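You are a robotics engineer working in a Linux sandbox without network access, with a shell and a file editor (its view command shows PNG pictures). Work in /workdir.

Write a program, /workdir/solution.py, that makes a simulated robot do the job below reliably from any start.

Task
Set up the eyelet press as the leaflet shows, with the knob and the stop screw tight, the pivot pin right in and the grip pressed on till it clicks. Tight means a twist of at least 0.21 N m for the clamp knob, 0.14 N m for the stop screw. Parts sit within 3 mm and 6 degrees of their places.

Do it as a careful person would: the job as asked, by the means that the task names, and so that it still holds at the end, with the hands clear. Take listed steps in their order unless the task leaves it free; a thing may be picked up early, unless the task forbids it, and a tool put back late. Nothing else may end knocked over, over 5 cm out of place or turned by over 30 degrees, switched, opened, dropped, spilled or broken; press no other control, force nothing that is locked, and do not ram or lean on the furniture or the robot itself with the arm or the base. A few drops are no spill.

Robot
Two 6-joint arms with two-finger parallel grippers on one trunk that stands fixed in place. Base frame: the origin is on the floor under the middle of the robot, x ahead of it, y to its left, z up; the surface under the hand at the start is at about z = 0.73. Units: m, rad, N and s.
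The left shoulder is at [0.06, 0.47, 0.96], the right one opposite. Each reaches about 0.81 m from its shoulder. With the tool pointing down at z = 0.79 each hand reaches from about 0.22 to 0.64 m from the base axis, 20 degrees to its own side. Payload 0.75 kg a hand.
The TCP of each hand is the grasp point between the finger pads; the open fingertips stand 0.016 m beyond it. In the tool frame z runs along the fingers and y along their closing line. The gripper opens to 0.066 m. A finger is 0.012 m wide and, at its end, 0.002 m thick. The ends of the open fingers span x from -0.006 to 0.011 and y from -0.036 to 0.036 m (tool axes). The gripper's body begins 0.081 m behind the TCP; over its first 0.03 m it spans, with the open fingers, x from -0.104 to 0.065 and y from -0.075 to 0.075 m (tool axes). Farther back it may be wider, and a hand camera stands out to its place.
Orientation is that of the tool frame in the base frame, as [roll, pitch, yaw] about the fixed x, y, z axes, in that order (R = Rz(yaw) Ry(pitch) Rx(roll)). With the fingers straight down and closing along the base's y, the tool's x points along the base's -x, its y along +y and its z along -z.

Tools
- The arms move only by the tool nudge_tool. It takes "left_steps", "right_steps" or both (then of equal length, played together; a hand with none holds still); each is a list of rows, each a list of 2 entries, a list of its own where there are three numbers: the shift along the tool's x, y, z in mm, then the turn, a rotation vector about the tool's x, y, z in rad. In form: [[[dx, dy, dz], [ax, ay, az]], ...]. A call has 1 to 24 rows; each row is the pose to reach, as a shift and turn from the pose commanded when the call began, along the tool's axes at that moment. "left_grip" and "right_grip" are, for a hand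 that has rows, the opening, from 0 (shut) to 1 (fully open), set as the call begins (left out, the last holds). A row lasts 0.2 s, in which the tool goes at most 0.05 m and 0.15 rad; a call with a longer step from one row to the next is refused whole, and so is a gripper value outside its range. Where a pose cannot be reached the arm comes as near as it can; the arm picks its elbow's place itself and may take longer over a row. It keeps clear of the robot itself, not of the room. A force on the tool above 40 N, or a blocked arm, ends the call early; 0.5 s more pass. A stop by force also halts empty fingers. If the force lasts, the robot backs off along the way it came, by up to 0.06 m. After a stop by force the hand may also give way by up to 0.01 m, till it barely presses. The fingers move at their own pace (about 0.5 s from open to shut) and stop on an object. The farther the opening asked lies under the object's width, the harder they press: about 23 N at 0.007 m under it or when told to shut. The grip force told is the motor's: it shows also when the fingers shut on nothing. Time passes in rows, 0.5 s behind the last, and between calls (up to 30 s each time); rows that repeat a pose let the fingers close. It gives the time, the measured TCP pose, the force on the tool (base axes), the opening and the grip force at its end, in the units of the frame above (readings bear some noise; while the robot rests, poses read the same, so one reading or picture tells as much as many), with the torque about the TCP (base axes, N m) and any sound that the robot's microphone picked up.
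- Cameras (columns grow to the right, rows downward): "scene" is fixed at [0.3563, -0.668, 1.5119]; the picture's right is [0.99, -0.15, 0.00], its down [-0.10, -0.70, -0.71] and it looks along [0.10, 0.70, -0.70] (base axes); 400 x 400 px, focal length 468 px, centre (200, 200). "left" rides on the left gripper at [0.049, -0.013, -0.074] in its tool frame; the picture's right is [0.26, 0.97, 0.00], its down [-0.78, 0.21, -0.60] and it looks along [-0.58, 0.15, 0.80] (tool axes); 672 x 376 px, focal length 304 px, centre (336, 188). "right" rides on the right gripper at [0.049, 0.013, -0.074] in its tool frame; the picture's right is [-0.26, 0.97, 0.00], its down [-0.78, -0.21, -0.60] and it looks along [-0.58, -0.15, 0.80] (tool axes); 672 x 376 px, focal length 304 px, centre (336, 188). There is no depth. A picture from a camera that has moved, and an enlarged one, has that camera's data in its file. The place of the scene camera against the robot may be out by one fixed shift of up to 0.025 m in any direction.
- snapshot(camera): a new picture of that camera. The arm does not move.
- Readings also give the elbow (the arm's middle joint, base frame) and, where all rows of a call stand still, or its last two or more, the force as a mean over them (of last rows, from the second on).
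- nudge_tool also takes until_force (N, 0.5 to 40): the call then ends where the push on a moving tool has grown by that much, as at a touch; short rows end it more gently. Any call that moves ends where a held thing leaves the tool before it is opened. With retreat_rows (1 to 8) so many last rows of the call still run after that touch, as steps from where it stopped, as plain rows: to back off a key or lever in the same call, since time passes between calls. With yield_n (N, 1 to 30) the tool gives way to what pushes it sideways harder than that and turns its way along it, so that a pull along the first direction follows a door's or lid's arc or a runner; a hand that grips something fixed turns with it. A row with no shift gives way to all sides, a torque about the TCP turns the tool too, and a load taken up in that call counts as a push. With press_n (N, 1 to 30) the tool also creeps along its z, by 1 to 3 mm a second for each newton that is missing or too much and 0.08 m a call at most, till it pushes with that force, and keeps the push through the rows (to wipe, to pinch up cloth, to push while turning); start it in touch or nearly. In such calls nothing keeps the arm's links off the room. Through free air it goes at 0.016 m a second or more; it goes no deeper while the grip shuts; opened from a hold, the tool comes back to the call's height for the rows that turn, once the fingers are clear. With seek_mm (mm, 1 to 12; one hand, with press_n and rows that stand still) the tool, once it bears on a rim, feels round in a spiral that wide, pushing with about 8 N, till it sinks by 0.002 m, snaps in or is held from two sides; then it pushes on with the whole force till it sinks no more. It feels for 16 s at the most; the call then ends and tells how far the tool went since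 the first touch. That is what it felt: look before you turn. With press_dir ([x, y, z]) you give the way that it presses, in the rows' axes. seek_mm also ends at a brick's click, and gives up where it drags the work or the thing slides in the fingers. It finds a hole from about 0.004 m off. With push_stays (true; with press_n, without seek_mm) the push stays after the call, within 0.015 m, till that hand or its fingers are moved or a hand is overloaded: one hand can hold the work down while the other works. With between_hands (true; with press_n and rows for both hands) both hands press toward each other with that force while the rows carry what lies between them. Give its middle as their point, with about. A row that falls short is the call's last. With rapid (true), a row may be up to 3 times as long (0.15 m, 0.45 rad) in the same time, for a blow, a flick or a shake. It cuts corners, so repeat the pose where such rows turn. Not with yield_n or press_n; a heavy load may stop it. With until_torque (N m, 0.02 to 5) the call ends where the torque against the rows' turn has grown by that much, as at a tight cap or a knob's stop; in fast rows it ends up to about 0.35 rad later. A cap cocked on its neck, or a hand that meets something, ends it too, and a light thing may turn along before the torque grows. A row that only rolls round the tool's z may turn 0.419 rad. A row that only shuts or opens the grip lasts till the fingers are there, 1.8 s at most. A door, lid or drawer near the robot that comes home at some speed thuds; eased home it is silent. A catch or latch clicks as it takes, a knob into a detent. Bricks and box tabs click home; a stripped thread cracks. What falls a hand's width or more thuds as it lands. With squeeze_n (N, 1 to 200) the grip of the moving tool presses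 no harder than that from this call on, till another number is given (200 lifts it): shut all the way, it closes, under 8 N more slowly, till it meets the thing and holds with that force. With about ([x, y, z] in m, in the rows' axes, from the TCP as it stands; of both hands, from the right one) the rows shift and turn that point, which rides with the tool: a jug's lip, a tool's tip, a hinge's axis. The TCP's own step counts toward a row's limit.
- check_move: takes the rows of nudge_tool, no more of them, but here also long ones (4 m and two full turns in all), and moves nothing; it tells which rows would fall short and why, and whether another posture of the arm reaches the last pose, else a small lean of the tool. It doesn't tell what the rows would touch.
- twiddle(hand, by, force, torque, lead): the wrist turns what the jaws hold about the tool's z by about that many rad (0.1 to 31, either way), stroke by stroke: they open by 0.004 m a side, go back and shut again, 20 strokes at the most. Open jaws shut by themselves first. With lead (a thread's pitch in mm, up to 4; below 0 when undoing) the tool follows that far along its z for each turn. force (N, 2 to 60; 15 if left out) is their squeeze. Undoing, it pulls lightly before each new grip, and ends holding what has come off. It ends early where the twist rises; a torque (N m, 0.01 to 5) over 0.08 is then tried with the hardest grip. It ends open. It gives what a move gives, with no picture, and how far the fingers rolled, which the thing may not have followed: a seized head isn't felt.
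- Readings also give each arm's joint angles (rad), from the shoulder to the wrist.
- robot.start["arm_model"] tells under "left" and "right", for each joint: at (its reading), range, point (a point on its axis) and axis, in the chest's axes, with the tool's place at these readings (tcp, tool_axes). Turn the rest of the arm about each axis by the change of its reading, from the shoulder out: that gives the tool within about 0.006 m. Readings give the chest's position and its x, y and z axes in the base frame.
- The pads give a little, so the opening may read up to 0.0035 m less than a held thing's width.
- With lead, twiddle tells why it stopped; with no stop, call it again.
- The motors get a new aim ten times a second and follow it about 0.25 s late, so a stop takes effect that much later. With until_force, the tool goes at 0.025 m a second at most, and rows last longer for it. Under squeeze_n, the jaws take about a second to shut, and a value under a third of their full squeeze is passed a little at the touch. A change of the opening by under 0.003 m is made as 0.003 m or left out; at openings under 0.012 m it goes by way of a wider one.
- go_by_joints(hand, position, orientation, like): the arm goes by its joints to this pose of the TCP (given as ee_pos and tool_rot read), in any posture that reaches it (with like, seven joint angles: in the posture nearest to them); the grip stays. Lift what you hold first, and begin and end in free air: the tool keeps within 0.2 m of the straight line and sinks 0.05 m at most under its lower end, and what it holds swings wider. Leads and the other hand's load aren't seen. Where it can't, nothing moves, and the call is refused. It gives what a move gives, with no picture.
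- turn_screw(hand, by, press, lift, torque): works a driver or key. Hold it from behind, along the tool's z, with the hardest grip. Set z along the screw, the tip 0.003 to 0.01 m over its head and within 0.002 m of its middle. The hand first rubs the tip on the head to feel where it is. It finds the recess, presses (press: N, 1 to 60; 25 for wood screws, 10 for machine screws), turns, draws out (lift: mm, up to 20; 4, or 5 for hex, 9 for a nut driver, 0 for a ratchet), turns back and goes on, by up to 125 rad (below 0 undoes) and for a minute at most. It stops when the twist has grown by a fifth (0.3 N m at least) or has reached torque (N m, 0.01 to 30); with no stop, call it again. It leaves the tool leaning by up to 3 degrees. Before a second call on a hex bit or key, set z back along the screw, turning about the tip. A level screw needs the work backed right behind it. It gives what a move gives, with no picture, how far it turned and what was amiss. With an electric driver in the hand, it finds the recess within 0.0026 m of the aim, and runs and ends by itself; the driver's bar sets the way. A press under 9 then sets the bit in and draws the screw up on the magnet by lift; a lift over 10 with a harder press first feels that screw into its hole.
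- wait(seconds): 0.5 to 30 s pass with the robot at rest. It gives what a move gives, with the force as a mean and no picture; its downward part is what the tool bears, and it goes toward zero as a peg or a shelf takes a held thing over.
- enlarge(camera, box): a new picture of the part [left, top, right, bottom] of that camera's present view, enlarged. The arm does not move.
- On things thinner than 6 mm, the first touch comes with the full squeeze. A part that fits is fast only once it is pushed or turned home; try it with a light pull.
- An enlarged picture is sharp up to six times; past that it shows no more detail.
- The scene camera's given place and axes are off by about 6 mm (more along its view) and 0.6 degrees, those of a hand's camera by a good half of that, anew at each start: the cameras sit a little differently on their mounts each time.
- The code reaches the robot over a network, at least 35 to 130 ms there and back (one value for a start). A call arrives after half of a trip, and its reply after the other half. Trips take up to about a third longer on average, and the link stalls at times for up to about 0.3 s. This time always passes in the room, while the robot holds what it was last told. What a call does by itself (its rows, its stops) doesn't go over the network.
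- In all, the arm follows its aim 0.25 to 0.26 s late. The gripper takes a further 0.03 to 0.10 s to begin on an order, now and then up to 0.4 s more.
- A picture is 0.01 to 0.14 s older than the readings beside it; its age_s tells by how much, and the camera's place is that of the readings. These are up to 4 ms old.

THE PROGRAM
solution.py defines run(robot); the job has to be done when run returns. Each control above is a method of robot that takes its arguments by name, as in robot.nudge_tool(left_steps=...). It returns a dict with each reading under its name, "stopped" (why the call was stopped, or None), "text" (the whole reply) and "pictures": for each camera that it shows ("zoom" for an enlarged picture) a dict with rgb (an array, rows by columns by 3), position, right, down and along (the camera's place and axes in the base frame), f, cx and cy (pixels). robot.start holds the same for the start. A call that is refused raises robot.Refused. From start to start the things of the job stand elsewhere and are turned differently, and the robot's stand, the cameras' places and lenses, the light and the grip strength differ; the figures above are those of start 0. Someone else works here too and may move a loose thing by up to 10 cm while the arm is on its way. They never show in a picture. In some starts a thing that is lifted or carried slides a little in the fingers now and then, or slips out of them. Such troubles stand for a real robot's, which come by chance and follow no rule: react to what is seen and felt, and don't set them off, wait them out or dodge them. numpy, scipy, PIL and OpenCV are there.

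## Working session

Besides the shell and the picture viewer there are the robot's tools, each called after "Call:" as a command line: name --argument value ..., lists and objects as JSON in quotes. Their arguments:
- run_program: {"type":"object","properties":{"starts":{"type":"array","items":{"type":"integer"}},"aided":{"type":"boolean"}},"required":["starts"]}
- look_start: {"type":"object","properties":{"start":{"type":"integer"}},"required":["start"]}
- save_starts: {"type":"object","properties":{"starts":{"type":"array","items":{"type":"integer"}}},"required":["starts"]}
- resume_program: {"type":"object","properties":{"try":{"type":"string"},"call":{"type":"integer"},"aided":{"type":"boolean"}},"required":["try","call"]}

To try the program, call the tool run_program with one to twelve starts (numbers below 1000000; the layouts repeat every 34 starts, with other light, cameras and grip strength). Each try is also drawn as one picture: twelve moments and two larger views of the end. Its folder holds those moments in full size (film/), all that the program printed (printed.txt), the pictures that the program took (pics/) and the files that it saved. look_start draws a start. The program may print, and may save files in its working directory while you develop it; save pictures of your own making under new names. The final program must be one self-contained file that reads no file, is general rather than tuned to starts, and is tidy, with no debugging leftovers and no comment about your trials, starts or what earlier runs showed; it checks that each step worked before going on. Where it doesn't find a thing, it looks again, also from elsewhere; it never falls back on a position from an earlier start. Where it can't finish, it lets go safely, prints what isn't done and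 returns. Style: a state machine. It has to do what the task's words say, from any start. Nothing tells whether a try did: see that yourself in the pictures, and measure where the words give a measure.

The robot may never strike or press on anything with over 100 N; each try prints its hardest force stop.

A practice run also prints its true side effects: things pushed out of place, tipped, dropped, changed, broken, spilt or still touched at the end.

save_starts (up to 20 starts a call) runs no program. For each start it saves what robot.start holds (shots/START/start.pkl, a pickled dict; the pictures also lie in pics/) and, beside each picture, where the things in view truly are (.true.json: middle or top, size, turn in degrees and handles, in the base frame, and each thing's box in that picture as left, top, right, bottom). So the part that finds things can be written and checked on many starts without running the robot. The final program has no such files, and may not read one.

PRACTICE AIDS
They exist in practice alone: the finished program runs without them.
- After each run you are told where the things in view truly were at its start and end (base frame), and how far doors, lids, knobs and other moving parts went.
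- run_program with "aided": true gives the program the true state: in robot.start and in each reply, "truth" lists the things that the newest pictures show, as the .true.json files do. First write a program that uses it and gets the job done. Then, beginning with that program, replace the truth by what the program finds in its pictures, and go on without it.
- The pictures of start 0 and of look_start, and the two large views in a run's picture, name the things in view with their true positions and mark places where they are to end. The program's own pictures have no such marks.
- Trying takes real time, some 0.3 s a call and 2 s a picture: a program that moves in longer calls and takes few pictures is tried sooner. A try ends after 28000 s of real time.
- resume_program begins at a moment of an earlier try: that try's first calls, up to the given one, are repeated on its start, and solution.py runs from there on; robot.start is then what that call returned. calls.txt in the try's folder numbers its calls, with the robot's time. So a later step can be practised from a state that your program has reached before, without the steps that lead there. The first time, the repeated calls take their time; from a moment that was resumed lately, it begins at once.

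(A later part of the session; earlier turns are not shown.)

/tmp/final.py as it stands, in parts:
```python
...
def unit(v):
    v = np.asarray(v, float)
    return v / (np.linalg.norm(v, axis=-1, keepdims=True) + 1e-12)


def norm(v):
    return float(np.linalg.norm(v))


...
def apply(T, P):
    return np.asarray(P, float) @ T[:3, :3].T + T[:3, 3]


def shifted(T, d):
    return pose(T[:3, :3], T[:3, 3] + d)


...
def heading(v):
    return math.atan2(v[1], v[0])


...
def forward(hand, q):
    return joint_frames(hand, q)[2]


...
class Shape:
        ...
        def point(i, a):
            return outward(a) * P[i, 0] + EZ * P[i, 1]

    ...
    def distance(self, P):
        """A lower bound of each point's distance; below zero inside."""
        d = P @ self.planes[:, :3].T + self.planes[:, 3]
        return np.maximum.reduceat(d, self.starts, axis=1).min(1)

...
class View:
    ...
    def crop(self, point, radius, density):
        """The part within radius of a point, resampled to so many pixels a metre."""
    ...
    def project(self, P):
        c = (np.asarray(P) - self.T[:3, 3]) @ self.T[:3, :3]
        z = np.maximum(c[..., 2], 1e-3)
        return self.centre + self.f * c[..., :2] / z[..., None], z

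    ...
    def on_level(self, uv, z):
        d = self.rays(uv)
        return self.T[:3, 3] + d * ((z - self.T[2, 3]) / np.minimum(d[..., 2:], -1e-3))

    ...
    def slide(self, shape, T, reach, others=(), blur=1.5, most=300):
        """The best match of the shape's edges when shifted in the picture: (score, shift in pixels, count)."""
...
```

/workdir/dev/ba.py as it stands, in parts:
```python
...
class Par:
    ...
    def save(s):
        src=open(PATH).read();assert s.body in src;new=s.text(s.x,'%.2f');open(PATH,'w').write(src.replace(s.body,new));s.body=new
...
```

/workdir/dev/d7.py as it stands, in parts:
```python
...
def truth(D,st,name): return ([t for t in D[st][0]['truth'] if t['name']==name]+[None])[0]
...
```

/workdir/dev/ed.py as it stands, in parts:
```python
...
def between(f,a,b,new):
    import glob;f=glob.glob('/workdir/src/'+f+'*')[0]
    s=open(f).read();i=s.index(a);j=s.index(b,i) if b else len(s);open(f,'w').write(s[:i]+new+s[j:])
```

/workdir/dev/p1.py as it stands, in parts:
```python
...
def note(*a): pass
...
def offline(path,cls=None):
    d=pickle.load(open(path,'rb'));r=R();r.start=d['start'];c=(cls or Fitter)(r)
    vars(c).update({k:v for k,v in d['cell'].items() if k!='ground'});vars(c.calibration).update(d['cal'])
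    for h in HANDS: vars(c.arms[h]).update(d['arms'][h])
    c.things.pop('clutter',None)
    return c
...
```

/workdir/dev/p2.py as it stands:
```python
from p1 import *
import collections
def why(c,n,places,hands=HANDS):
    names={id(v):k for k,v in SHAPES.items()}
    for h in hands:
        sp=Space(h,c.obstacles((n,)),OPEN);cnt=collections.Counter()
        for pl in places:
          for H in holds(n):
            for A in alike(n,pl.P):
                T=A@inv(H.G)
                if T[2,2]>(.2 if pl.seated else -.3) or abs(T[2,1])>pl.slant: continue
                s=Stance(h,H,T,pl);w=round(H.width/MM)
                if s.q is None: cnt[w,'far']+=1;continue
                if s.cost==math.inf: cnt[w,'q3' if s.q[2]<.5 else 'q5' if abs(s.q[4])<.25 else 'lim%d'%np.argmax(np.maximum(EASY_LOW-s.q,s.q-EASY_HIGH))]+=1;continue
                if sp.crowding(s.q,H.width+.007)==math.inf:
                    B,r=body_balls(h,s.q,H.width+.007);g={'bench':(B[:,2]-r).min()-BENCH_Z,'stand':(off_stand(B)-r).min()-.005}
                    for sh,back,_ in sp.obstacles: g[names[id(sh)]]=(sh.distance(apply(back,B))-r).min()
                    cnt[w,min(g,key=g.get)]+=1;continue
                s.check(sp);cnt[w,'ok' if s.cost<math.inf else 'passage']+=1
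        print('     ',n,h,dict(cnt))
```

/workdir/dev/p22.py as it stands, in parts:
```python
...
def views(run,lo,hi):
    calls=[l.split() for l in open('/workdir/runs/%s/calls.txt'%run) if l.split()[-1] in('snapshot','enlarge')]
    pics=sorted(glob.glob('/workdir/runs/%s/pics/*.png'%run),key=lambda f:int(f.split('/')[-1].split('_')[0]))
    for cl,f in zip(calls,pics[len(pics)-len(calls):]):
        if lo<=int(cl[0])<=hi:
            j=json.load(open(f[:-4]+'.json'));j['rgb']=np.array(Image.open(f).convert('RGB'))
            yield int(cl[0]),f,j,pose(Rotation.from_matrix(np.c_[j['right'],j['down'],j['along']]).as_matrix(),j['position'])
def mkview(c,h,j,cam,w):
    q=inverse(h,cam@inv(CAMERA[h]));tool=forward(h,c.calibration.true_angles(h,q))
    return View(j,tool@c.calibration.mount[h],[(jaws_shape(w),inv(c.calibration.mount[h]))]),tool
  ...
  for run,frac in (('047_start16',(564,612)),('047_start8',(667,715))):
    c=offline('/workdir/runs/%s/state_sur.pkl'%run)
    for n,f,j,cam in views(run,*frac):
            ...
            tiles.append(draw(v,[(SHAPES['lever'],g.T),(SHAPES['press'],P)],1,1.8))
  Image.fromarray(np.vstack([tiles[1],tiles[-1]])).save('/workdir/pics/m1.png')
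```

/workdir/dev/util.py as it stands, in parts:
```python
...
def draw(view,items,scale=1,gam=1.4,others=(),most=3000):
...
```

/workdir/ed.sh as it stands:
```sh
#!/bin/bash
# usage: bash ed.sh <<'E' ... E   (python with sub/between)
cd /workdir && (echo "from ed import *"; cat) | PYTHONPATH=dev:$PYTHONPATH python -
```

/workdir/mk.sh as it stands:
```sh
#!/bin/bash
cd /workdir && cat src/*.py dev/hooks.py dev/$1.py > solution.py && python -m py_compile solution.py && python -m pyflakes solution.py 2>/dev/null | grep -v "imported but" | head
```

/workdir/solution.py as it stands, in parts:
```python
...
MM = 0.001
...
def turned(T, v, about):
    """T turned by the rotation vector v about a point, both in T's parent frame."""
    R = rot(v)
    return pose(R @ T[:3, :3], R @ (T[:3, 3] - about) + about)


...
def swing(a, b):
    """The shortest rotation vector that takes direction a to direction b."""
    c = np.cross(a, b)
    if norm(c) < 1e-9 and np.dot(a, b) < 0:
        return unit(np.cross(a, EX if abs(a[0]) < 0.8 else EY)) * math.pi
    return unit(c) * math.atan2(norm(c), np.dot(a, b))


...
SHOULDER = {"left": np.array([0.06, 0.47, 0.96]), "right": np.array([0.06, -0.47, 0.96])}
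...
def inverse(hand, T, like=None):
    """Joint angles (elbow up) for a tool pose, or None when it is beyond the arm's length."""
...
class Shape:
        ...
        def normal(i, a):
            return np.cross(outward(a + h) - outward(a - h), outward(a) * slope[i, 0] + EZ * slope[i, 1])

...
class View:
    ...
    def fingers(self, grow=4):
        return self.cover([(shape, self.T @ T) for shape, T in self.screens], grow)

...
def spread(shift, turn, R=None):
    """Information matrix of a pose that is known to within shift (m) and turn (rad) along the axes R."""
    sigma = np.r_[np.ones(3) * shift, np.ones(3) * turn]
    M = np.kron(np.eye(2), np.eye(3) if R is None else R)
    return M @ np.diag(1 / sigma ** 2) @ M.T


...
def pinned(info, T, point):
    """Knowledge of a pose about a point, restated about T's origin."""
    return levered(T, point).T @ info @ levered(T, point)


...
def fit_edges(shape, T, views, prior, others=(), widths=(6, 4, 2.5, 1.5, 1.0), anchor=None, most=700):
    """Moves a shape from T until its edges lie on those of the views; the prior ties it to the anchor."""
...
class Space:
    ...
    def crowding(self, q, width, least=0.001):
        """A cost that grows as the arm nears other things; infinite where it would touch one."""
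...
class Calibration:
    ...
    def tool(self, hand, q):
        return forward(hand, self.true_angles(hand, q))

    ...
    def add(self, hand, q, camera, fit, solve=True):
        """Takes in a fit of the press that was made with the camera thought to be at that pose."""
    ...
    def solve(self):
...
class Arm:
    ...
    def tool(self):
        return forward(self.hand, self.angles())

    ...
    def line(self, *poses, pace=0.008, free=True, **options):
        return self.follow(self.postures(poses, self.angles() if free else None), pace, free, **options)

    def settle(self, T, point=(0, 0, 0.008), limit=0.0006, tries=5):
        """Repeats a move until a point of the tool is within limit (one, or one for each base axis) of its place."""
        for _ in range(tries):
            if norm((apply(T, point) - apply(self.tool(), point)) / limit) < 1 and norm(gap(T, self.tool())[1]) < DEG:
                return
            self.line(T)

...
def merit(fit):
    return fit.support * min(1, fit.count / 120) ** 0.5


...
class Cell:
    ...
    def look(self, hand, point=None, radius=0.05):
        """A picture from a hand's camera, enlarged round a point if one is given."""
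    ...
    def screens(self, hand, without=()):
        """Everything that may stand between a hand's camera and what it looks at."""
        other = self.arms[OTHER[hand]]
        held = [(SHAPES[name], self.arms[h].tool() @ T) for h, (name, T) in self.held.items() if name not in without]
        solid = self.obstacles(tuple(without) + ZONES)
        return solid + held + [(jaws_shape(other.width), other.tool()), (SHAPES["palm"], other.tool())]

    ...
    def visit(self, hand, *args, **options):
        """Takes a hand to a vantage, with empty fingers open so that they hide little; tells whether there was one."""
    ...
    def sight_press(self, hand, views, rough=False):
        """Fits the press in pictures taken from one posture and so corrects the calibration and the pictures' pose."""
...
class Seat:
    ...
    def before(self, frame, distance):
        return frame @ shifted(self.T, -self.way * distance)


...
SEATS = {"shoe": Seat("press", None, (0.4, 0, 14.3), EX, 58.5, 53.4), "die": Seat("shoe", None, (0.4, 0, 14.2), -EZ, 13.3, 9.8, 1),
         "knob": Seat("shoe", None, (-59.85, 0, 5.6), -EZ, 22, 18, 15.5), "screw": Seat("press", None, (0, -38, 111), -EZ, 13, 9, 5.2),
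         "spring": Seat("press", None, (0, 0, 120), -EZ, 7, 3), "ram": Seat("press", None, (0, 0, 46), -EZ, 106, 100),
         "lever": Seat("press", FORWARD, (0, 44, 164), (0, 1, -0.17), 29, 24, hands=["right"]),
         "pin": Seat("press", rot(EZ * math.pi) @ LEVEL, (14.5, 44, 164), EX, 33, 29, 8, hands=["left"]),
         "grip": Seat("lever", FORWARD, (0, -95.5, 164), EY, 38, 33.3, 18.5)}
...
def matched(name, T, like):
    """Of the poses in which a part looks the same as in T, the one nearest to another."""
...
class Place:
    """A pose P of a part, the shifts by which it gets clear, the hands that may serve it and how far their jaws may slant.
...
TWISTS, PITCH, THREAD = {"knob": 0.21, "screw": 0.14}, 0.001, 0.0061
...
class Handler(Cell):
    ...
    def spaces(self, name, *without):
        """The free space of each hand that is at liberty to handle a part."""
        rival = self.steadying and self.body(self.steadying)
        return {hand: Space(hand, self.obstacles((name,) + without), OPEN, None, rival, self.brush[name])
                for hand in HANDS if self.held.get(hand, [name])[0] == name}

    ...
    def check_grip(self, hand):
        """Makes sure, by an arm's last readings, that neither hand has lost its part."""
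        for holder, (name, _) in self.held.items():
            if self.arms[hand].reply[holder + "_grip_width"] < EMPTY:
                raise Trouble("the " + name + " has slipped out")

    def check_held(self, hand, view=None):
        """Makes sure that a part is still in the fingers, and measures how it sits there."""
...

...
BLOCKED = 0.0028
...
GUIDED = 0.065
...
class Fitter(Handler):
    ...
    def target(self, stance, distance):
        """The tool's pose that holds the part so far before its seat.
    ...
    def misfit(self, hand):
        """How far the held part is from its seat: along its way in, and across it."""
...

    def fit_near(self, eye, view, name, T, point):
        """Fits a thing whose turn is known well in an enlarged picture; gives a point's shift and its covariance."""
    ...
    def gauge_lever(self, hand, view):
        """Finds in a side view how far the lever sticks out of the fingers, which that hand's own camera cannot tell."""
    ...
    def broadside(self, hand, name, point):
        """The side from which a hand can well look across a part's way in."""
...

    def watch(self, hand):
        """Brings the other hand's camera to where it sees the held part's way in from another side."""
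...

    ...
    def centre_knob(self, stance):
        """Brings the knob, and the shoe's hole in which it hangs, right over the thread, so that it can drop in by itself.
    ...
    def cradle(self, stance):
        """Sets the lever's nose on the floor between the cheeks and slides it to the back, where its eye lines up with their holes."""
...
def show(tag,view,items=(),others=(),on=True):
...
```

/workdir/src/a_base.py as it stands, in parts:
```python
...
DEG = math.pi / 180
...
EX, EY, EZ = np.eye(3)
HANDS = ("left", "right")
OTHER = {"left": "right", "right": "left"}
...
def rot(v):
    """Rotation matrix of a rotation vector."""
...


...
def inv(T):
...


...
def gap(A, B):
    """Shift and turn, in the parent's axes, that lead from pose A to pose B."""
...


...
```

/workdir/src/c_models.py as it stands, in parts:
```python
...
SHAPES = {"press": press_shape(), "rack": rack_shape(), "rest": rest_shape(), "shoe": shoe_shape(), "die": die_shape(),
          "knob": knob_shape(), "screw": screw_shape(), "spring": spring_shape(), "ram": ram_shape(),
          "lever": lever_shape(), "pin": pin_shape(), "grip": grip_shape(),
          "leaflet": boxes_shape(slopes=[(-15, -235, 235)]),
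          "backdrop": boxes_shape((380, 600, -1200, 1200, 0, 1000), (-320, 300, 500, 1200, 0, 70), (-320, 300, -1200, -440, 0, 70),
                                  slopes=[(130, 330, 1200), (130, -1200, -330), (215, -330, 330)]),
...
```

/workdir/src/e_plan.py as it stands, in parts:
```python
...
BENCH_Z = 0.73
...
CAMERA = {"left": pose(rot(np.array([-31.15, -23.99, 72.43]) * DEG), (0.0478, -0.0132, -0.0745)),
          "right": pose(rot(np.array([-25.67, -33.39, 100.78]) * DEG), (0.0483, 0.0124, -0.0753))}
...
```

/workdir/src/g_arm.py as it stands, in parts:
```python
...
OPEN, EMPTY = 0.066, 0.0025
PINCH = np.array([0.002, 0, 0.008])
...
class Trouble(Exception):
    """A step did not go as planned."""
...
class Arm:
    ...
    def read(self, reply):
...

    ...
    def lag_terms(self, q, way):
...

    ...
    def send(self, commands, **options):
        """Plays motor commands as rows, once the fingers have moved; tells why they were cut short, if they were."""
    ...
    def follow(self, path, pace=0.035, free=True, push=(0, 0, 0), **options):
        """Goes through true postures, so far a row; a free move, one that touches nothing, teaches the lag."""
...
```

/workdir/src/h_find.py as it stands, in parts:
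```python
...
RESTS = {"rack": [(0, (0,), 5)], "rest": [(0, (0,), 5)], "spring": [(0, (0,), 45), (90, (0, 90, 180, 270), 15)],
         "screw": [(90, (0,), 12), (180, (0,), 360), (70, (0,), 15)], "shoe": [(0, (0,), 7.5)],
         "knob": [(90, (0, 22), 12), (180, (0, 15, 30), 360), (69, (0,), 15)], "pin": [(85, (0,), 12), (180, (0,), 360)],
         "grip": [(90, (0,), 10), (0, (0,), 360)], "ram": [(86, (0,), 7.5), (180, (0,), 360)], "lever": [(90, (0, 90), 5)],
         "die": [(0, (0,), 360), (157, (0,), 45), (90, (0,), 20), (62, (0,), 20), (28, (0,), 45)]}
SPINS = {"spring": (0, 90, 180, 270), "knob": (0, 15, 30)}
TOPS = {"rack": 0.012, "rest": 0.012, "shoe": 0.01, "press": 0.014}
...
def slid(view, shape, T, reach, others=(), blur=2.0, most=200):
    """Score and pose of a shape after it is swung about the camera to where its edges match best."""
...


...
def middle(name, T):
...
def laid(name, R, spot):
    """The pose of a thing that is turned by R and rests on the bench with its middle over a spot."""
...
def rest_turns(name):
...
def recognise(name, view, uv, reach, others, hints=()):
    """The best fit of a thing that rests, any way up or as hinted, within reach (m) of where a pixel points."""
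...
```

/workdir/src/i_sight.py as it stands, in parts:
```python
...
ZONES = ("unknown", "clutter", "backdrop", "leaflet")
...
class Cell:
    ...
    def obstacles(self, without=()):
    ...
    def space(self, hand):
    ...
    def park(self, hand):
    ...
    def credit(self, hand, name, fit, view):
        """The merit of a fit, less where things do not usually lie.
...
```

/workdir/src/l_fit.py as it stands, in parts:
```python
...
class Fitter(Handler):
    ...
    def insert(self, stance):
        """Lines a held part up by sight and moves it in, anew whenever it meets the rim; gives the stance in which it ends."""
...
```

```bash
cd /workdir && bash ed.sh <<'E'
between('g_','    def relax(self):','    def send(', '''    def at_ease(self):
        """The command under which the arm stays where it is and presses on nothing."""
        return self.q - (self.lag_terms(self.q, np.zeros(6)) * self.lag).sum(1)

    def reset(self):
        """Sets the motors' command outright, as it is not known at first or after a move that fell short."""
        self.command = self.at_ease()
        T = forward(self.hand, self.command)
        try:
            self.read(self.robot.go_by_joints(hand=self.hand, position=T[:3, 3].tolist(), like=np.insert(self.command, 2, 0).tolist(),
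                                              orientation=Rotation.from_matrix(T[:3, :3]).as_euler("xyz").tolist()))
        except self.robot.Refused:
            self.command = self.q
        self.aim, self.way = self.q, np.zeros(6)

    def relax(self):
        self.send([self.at_ease()])
        self.aim, self.way = self.q, np.zeros(6)

''')
sub('g_','''        if self.command is None:
            self.relax()
        poses, last''','''        poses, last''')
sub('g_','''            reason = self.reply["stopped"]
            if reason:
                self.relax()
''','''            reason = self.reply["stopped"] or "out of reach" in self.reply["text"] and "a pose was out of reach"
            if reason:
                self.reset()
''')
sub('g_','''        if self.command is None:
            self.relax()
        self.opening = min''','''        self.opening = min''')
sub('g_','''before = commands[-1] if commands else end if self.command is None else self.command''','''before = commands[-1] if commands else self.command''')
sub('g_','''        if free and reason:
            raise Trouble("the " + self.hand + " arm was stopped: " + str(reason))
''','''        if free and not reason and norm(gap(forward(self.hand, self.q), T)[0]) > 0.022:
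            reason = "it ended far from its aim"
            self.reset()
        if free and reason:
            raise Trouble("the " + self.hand + " arm was stopped: " + reason.split("): ")[-1].split(";")[0])
''')
sub('n_','''        views = []
        for hand in HANDS:
''','''        views = []
        for arm in self.arms.values():
            arm.reset()
        for hand in HANDS:
''')
sub('n_','''str(trouble)[:60]''','''str(trouble)[:80]''')
sub('n_','''        self.steadying = self.hand
        self.arms[self.hand].relax()
''','''        self.steadying = self.hand
''')
sub('i_','''        """Takes an arm to a posture through free space."""''','''        """Takes an arm to a posture through free space, more slowly with a part in hand."""''')
sub('i_','''        self.arms[hand].follow(path)
''','''        self.arms[hand].follow(path, 0.02 if hand in self.held else 0.035)
''')
sub('k_','''        arm = self.arms[stance.hand]
        name, G = self.held.pop(stance.hand)
''','''        arm = self.arms[stance.hand]
        self.park(OTHER[stance.hand])
        name, G = self.held.pop(stance.hand)
''')
sub('e_','''self.hand, self.width, self.held, self.rival, self.brush = hand, width, held, rival, brush
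''','''self.hand, self.width, self.held, self.rival, self.brush, self.unbrushed = hand, width, held, rival, brush, None
''')
sub('e_','''- r[near] + self.brush''','''- r[near] + self.brush * (shape is not self.unbrushed)''')
sub('j_','''        space.rival = space.rival or self.place.rival
''','''        space.rival, space.unbrushed = space.rival or self.place.rival, self.place.seated and SHAPES["press"]
''')
sub('j_','''those that keep its leading end from the hand's camera cost more''','''those in which the hand's camera misses its leading end, or sees it end on, cost more''')
sub('j_','''                blind = 4 * (abs(tip[1]) > 0.55 * tip[2])
''','''                aspect = math.acos(abs(unit(PINCH - CAMERA["left"][:3, 3]) @ G[:3, 2])) / DEG
                blind = 4 * (abs(tip[1]) > 0.55 * tip[2]) + np.interp(aspect, (12, 25), (END_ON.get(name, 5), 0))
''')
sub('j_','''DEPTHS = {''','''END_ON = {"shoe": 0, "spring": 0, "die": 1, "lever": 20}
DEPTHS = {''')
# things that lie on the press's head
sub('h_','''def floor_under(point, others):
    """The height of the bench, or of the flat top that lies on it, under a point."""
''','''def storey(point, others):
    """The height of the press's head if a point is just above that, or else the height of the bench."""
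    near = any(shape is SHAPES["press"] and shape.distance(apply(inv(T), [point]))[0] < 0.03 for shape, T in others)
    return BENCH_Z + HEAD * (near and point[2] > BENCH_Z + HEAD - 0.01)


def floor_under(point, others):
    """The height of the bench, or of the flat top that lies on it, under a point."""
''')
sub('h_','''LEVEL = np.array''','''HEAD = 0.12
LEVEL = np.array''')
between('h_','def recognise(','''    starts = [slid(rough''','''def recognise(name, view, point, reach, others, hints=()):
    """The best fit of a thing that rests, any way up or as hinted, within reach (m) of the line of sight to a point."""
    level = storey(point, others)
    shape, spot = SHAPES[name], view.on_level(view.project(point)[0], level + 0.015)
    rough = view.crop(spot, shape.radius + reach + 0.01, np.clip(42 / shape.radius, 600, 2200))
    pixels = int(reach * rough.f / rough.project(spot)[1])
    guesses, fits = [], []
    for R in rest_turns(name, level > BENCH_Z):
        T = shifted(laid(name, R, spot), EZ * (level - BENCH_Z))
        score, shift, _ = rough.slide(shape, T, pixels, [o for o in others if o[0] not in map(SHAPES.get, TOPS)], 1.6, 100)
        centre = middle(name, T)
        aim = rough.project(centre)[0] + shift
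        height = centre[2] + max(floor_under(rough.on_level(aim, centre[2] + 0.008), others) - level, 0)
        guesses.append((score, shifted(T, rough.on_level(aim, height) - centre)))
''')
sub('h_','''def rest_turns(name):
    return [rot(EZ * yaw * DEG) @ rot(EY * tilt * DEG) @ rot(EZ * spin * DEG)
            for tilt, spins, step in RESTS[name] for spin''','''def rest_turns(name, leaning):
    rests = RESTS[name] + [(tilt, SPINS.get(name, (0,)), 20) for tilt in (20, 45, 70) * leaning]
    return [rot(EZ * yaw * DEG) @ rot(EY * tilt * DEG) @ rot(EZ * spin * DEG)
            for tilt, spins, step in rests for spin''')
sub('i_','recognise(name, close, close.project(spot)[0], ','recognise(name, close, spot, ')
sub('i_','''recognise(n, view, view.project(spot)[0], 0.012 + shape.radius * 0.6, others, [fit.T] * (n == name))
                    for n in rivals}''','''recognise(n, view, spot, 0.012 + shape.radius * 0.6, others, [fit.T] * (n == name)) for n in rivals}''')
sub('i_','recognise(name, view, view.project(middle(name, T))[0], ','recognise(name, view, middle(name, T), ')
sub('i_','''        aloft = min(abs(low - BENCH_Z), abs(low - floor_under(centre, others))) > 0.0045''','''        height = low - storey(centre, others)
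        aloft = min(abs(height), abs(low - floor_under(centre, others))) > 0.0045''')
sub('i_','not -0.016 < low - BENCH_Z < 0.045','not -0.016 < height < 0.045')
sub('i_','''for a in range(-90, 91, 5)]''','''for a in range(-reach, reach + 1, 5)]''')
sub('i_','''            rough = view.crop(apply(tool, PINCH), 2 * shape.radius + 0.01, 2500)
''','''            rough, reach = view.crop(apply(tool, PINCH), 2 * shape.radius + 0.01, 2500), 40 if name == "lever" else 90
''')
E
grep -n "recognise(\|rest_turns(" src/*.py | cut -c1-120; grep -n "self.drift\b" src/l_fit.py | cut -c1-60
```

```text
src/h_find.py:84:def rest_turns(name, leaning):
src/h_find.py:134:def recognise(name, view, point, reach, others, hints=()):
src/h_find.py:141:    for R in rest_turns(name, level > BENCH_Z):
src/i_sight.py:297:                fit = recognise(name, close, spot, min(radius, 0.09), others)
src/i_sight.py:318:            fits = {n: recognise(n, view, spot, 0.012 + shape.radius * 0.6, others, [fit.T] * (n == n
src/i_sight.py:365:            again = recognise(name, view, middle(name, T), 0.02, others)
18:        self.drift, self.drift_doubt, self.at_seat, self.
30:        return shifted(T, self.drift - skid)
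36:        way, place = frame[:3, :3] @ seat.way, shifted(fr
82:        news, noise = host - part - self.drift, host_doub
85:        self.drift, self.drift_doubt = self.drift + gain 
86:        note("drift", self.drift @ frame[:3, :3] / MM, "o
103:        self.drift, self.drift_doubt = np.zeros(3), np.e
113:        self.drift = self.drift + outward * (-1) ** (att
114:        self.drift = self.drift + across @ self.rng.norm
126:            self.drift = self.drift - 0.3 * across * (1,
131:        name, lined_up = self.held[stance.hand][0], self
137:                if self.push(stance, distance, force) or
162:            self.drift = self.drift - 0.35 * (tip + hole
204:        self.drift, arm.heard = np.zeros(3), ""
```

```bash
cd /workdir && bash ed.sh <<'E'
sub('g_','''        self.aim, self.stated_mount, self.looks = self.q, CAMERA[hand], 0''','''        self.aim, self.stated_mount, self.looks, self.drift = self.q, CAMERA[hand], 0, np.zeros(3)''')
sub('l_','''self.drift, self.drift_doubt, self.at_seat, self.watched = np.zeros(3), np.eye(3), None, None''','''self.drift_doubt, self.at_seat, self.watched, self.stances = np.eye(3), None, None, {}''')
sub('n_','''self.part, self.moving, self.hand, self.stances = "shoe", None, "left", {}''','''self.part, self.moving, self.hand = "shoe", None, "left"''')
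sub('l_','return shifted(T, self.drift - skid)','return shifted(T, self.arms[stance.hand].drift - skid)')
sub('l_','shifted(frame @ seat.T, self.drift)','shifted(frame @ seat.T, self.arms[hand].drift)')
between('l_','    def sight_seat(','    def broadside(','''    def gauge_tilt(self, hand, view):
        """Finds in a side view how far a part has swung between the fingers, which its own camera misses if it sees it end on."""
        tool, (name, G) = self.arms[hand].tool(), self.held[hand]
        shape, others, pinch = SHAPES[name], self.screens(OTHER[hand], [name]), apply(tool, PINCH)
        starts = [turned(tool @ G, tool[:3, 1] * a * DEG, pinch) for a in sorted(range(-36, 37, 6), key=abs)]
        prior = spread(0.0015, (0.01, 0.06, 0.01), tool[:3, :3])
        fits = [fit_edges(shape, T, [view], pinned(prior, T, pinch), others, (5, 3, 2, 1.5), most=300) for T in starts]
        fit = max(fits, key=merit)
        angle = swing((tool @ G)[:3, 2], fit.T[:3, 2]) @ tool[:3, 1]
        note("gauge tilt", merit(fit), merit(fits[0]), fit.count, angle / DEG)
        show("gauge", view, [(shape, fit.T)], others)
        if merit(fit) > 0.6 and abs(angle) > 3 * DEG:
            self.held[hand] = (name, turned(G, EY * angle, PINCH))
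            self.check_held(hand)

    def sight_seat(self, hand, eye):
        """Sees a held part and its seat in one picture, and so learns how far the arm's readings drift from the truth."""
        arm, (name, G) = self.arms[hand], self.held[hand]
        seat, frame = SEATS[name], self.frame(name)
        mouth, centre = seat.before(frame, seat.rim)[:3, 3], middle(name, arm.tool() @ G)
        view = self.look(eye, (mouth + centre) / 2, max(0.036, norm(mouth - centre) / 2 + 0.02))
        if eye == hand:
            self.check_held(hand, view)
        elif not self.sight_press(eye, [self.look(eye), view]):
            return
        elif name == "lever":
            self.gauge_lever(hand, view.crop(mouth, 0.045, 2500))
        elif name in TWISTS:
            self.gauge_tilt(hand, view.crop(centre, 0.045, 3000))
        T = arm.tool() @ self.held[hand][1]
        host, host_doubt = self.fit_near(eye, view, seat.host, self.things.get(seat.host, self.calibration.press), mouth)
        part, part_doubt = self.fit_near(eye, view, name, T, matched(name, T, frame @ seat.T)[:3, 3])
        news, noise = host - part - arm.drift, host_doubt + part_doubt
        doubt = self.drift_doubt * max(1, news @ np.linalg.solve(self.drift_doubt + noise, news) / 3)
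        gain = doubt @ np.linalg.inv(doubt + noise)
        arm.drift, self.drift_doubt = arm.drift + gain @ news, doubt - gain @ doubt + np.eye(3) * 0.0002 ** 2
        note("drift", arm.drift @ frame[:3, :3] / MM, "off", -self.misfit(hand)[1] @ frame[:3, :3] / MM)

''')
sub('l_','return other == self.steadying or self.visit(','return other != self.steadying and self.visit(')
between('l_','    def line_up(','    def centre_knob(','''    def check_room(self, stance):
        """Makes sure that the hand still has room at the seat after the part has swung between its fingers."""
        hand, T = stance.hand, self.target(stance, SEATS[self.held[stance.hand][0]].release)
        q, space = inverse(hand, T), self.spaces(self.held[hand][0])[hand]
        if norm(gap(T, stance.T)[1]) > 4 * DEG and (q is None or space.crowding(q, self.arms[hand].width, -0.0015) == math.inf):
            raise Trouble("the " + self.held[hand][0] + " has shifted in the fingers")

    def line_up(self, stance, attempt):
        """Holds the part right before its seat; later attempts try to either side, where the cameras leave the most doubt."""
        hand, arm, name = stance.hand, self.arms[stance.hand], self.held[stance.hand][0]
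        arm.drift, self.drift_doubt = np.zeros(3), np.eye(3) * 0.001 ** 2
        self.sight_seat(hand, hand)
        if self.watched is None and (attempt or name == "lever" or np.trace(self.drift_doubt) > 0.0015 ** 2):
            self.watched = self.watch(hand)
        if self.watched:
            self.sight_seat(hand, OTHER[hand])
        way = self.frame(name)[:3, :3] @ SEATS[name].way
        across = np.eye(3) - np.outer(way, way)
        sizes, axes = np.linalg.eigh(across @ self.drift_doubt @ across)
        outward = axes[:, -1] * np.sign(axes[:, -1] @ (stance.T[:3, 3] - SHOULDER[hand]))
        arm.drift = arm.drift + outward * (-1) ** (attempt + 1) * math.sqrt(attempt // 2 * sizes[-1] * 0.7)
        arm.drift = arm.drift + across @ self.rng.normal(size=3) * 0.0001 * max(attempt - 3, 0)
        self.check_room(stance)
        arm.settle(self.target(stance, SEATS[name].entry), self.held[hand][1][:3, 3], 0.0009, 3)

    def push(self, stance, distance, force=0.0):
        """Moves the held part toward a place on its way in, leaning on it with a force; tells whether the arm was stopped."""
        arm, name = self.arms[stance.hand], self.held[stance.hand][0]
        way = self.frame(name)[:3, :3] @ SEATS[name].way
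        stopped = arm.line(self.target(stance, distance), free=False, pace=0.004, push=way * force)
        along, across = self.misfit(stance.hand)
        note("step", distance / MM, force, along / MM, -across @ self.calibration.press[:3, :3] / MM)
        self.check_grip(stance.hand)
        if along < distance + BLOCKED:
            arm.drift = arm.drift - 0.3 * across * (1, 1, name != "lever")
        return bool(stopped)

    def advance(self, stance):
        """Moves a lined-up part in by steps, a little harder where it sticks; tells whether it went straight in."""
        arm, name = self.arms[stance.hand], self.held[stance.hand][0]
        last, lined_up = SEATS[name].release - 0.002, arm.drift
        first = max(SEATS[name].rim - 0.0045, last)
        for distance in np.linspace(first, last, math.ceil((first - last) / 0.009) + 1):
            forces = {"spring": (0,), "knob": (0, 1.5), "lever": (0,) if distance == first else (0, 3), "pin": (0, 4, 7)}
            for force in forces.get(name, (0, 4)):
                if self.push(stance, distance, force) or norm(arm.drift - lined_up) > 0.0025:
                    return False
                if self.misfit(stance.hand)[0] < max(distance, last + 0.0017) + BLOCKED:
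                    break
            else:
                return False
        return True

''')
sub('l_','self.drift = self.drift - 0.35 * (tip','arm.drift = arm.drift - 0.35 * (tip')
sub('l_','self.drift, arm.heard = np.zeros(3), ""','arm.drift, arm.heard = np.zeros(3), ""')
between('l_','    def cradle(','    def insert(','''    def cradle(self, stance, depth=0.0005):
        """Brings the lever's nose down to the floor between the cheeks and so deep to their back; there its eye lines up with their holes."""
        hand, arm, lead = stance.hand, self.arms[stance.hand], np.zeros(3)
        way = self.calibration.press[:3, :3] @ SEATS["lever"].way
        for attempt in range(12):
            self.check_held(hand)
            along, across = self.misfit(hand)
            left = way * along + across + self.calibration.press[:3, 1] * depth
            note("cradle", -left @ self.calibration.press[:3, :3] / MM)
            if max(left @ way - depth / 2, abs(left[2])) < 0.0007 + 0.0001 * attempt:
                return stance
            lead += 0.4 * np.clip(left, -0.0015, 0.0015) * bool(attempt)
            arm.line(shifted(self.target(stance, 0), lead + self.calibration.press[:3, 1] * depth), free=False, pace=0.004)
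        return stance

''')
sub('l_','''        self.check_held(hand)
        arm.line(self.target(stance, seat.entry))
''','''        self.check_held(hand)
        self.check_room(stance)
        arm.line(self.target(stance, seat.entry))
''')
sub('l_','''            back = self.frame(name)[:3, :3] @ seat.way * (self.misfit(hand)[0] - seat.entry)
            arm.line(shifted(arm.tool(), back), free=False, pace=0.006)
''','''            arm.line(shifted(arm.tool(), self.frame(name)[:3, :3] @ seat.way * (along - seat.entry)), free=False, pace=0.006)
            if self.steadying and along < seat.rim - 0.005:
                self.cradle(self.stances["lever"], next(depths))
''')
sub('l_','''            if name == "ram" and self.misfit(hand)[0] < GUIDED:''','''            along = self.misfit(hand)[0]
            if name == "ram" and along < GUIDED:''')
sub('l_','''        seat, self.watched = SEATS[name], None
''','''        seat, self.watched, depths = SEATS[name], None, itertools.cycle((0.001, 0.0025, -0.001, 0.004))
''')
sub('l_','''        if self.misfit(hand)[0] > height + 0.0014:
            return None''','''        if not THREAD - 0.0025 < self.misfit(hand)[0] < height + 0.0014:
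            return None''')
sub('k_','''    def resting_place(self, name):
        """Where a part lies. It leaves its seat the way it came, and near the press it is lifted no higher than need be."""
        T, seat, frame = self.things[name], SEATS[name], self.frame(name)
        way, d = frame[:3, :3] @ seat.way, gap(matched(name, T, frame @ seat.T), frame @ seat.T)[0]
        if -0.004 < d @ way < seat.rim and norm(np.cross(d, way)) < 0.004:
            return Place(T, [way * (d @ way - seat.entry)], slant=0.75)
''','''    def way_back(self, name):
        """The shift that takes a part out of its seat, or None if it is not in there."""
        seat, frame = SEATS[name], self.frame(name)
        way, d = frame[:3, :3] @ seat.way, gap(matched(name, self.things[name], frame @ seat.T), frame @ seat.T)[0]
        return way * (d @ way - seat.entry) if -0.004 < d @ way < seat.rim and norm(np.cross(d, way)) < 0.004 else None

    def resting_place(self, name):
        """Where a part lies. It leaves its seat the way it came, and near the press it is lifted no higher than need be."""
        T = self.things[name]
        if self.way_back(name) is not None:
            return Place(T, [self.way_back(name)], slant=0.75)
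''')
sub('n_','''        if name in self.things:
            return self.choosing
''','''        if name in self.things:
            if name in TWISTS and self.way_back(name) is not None and self.things[name][2, 2] > 0.995:
                self.placed.add(name)
            return self.choosing
''')
E
./mk.sh t10; python -m pyflakes solution.py 2>/dev/null | head; cat dev/p1.py | cut -c1-220 | tail -22
```

```text
from util import *
def note(*a): pass
class R: pass
def offline(path,cls=None):
    d=pickle.load(open(path,'rb'));r=R();r.start=d['start'];c=(cls or Fitter)(r)
    vars(c).update({k:v for k,v in d['cell'].items() if k!='ground'});vars(c.calibration).update(d['cal'])
    for h in HANDS: vars(c.arms[h]).update(d['arms'][h])
    c.things.pop('clutter',None)
    return c
def desc(s):
    return '%s c%.1f+%.1f t%.0f w%.0f'%(s.hand[0],s.cost,s.hold.cost,math.acos(min(1,-s.T[2,2]))/DEG,s.hold.width/MM)
if __name__=='__main__':
  for path in sys.argv[1:]:
    c=offline(path+'/state_sur.pkl');print(path[-12:],c.calibration.press[:2,3],round(heading(c.calibration.press[:3,0])/DEG))
    for n in 'shoe die knob screw spring ram pin lever grip'.split():
        t=time.time();ch=c.plan(n)
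        if len(ch)!=2 or max(s.cost+s.hold.cost for s in ch)>float(os.environ.get('C',0)): print('  ',n,'%.0fs'%(time.time()-t),' | '.join(desc(s) for s in ch))
        c.things[n]=c.calibration.press@SEATS[n].T;c.fitted.append(n)
```

```bash
cd /workdir && for d in runs/039_* runs/04[37]_*; do awk '/STATE releasing screw/{printf "%s/%s ", a[n-2], a[n-1]} / step /{a[++n]=$5}' $d/log.txt; done; echo; sed -i "s/;c.fitted.append(n)/;c.placed.add(n)/; s/vars(c.arms\[h\]).update(d\['arms'\]\[h\])/vars(c.arms[h]).update(d['arms'][h])/" dev/p1.py; cat > dev/p23.py <<'E'
from p22 import *
tiles=[]
for run,name,frac,truth in (('047_start7','spring',(536,556),(-7.6,6.2,131.3)),('047_start36','screw',(472,492),(3,-46,127))):
    c=offline('/workdir/runs/%s/state_sur.pkl'%run);P=c.calibration.press
    for n in list(SEATS)[:list(SEATS).index(name)]: c.things[n]=P@SEATS[n].T
    c.things.pop(name);h='left'
    for n,f,j,cam in views(run,*frac):
        if 'zoom' not in f: h=f.split('_')[-1][:-4];continue
        best=None
        for h in HANDS:
            try: v,tool=mkview(c,h,j,cam,OPEN)
            except Exception: continue
            g=fit_edges(SHAPES['press'],P,[v],spread(.002,.003),(),(12,8,5,3,2))
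            if best is None or g.support>best[0]: best=(g.support,h,v,g)
        _,h,v,g=best;v.T=P@inv(g.T)@v.T
        spot=middle(name,P@SEATS[name].T);t=time.time()
        fit=recognise(name,v,spot,.012+SHAPES[name].radius*.6,c.obstacles(ZONES),[P@SEATS[name].T])
        print(run,n,h,round(merit(fit),2),round(c.credit(h,name,fit,v),2),np.round(middle(name,inv(P)@fit.T)/MM),round(math.acos(fit.T[2,2])/DEG),round(heading((inv(P)@fit.T)[:3,2])/DEG),'%.1fs'%(time.time()-t))
        tiles.append(draw(v,[(SHAPES[name],fit.T)],1,1.5)[:,148:524][::2,::2])
Image.fromarray(np.hstack(tiles)).save('/workdir/pics/m1.png')
E
cd dev; python p23.py
```

```text
6.16/6.24 6.05/6.2 5.99/6.14 5.92/5.94 4.92/4.81 5.08/5.14 5.78/5.82 5.81/5.76 5.55/5.74 5.45/5.88 4.76/5.06 5.13/5.21 6.03/6.15 5.24/5.37 5.99/6.07 5.01/4.71 5.65/5.64 5.51/5.65 4.61/4.65 5.8/5.93 Traceback (most recent call last):
  File "/workdir/dev/p23.py", line 17, in <module>
    fit=recognise(name,v,spot,.012+SHAPES[name].radius*.6,c.obstacles(ZONES),[P@SEATS[name].T])
  File "/workdir/src/h_find.py", line 141, in recognise
    for R in rest_turns(name, level > BENCH_Z):
             ~~~~~~~~~~^^^^^^^^^^^^^^^^^^^^^^^
  File "/workdir/src/h_find.py", line 85, in rest_turns
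    rests = RESTS[name] + [(tilt, SPINS.get(name, (0,)), 20) for tilt in (20, 45, 70) * leaning]
                                                                         ~~~~~~~~~~~~~^~~~~~~~~
TypeError: can't multiply sequence by non-int of type 'numpy.bool'
```

```bash
cd /workdir; wc -l src/*.py; grep -n "leaning" src/*.py; cat ed.sh; cat mk.sh
```

```text
   148 src/a_base.py
   120 src/b_shape.py
   233 src/c_models.py
   228 src/d_vision.py
   180 src/e_plan.py
    88 src/f_calib.py
   183 src/g_arm.py
   209 src/h_find.py
   403 src/i_sight.py
   230 src/j_hold.py
   254 src/k_work.py
   250 src/l_fit.py
   113 src/m_secure.py
   247 src/n_job.py
  2886 total
src/h_find.py:84:def rest_turns(name, leaning):
src/h_find.py:85:    rests = RESTS[name] + [(tilt, SPINS.get(name, (0,)), 20) for tilt in (20, 45, 70) * leaning]
src/l_fit.py:143:        """Moves the held part toward a place on its way in, leaning on it with a force; tells whether the arm was stopped."""
#!/bin/bash
# usage: bash ed.sh <<'E' ... E   (python with sub/between)
cd /workdir && (echo "from ed import *"; cat) | PYTHONPATH=dev:$PYTHONPATH python -
#!/bin/bash
cd /workdir && cat src/*.py dev/hooks.py dev/$1.py > solution.py && python -m py_compile solution.py && python -m pyflakes solution.py 2>/dev/null | grep -v "imported but" | head
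```

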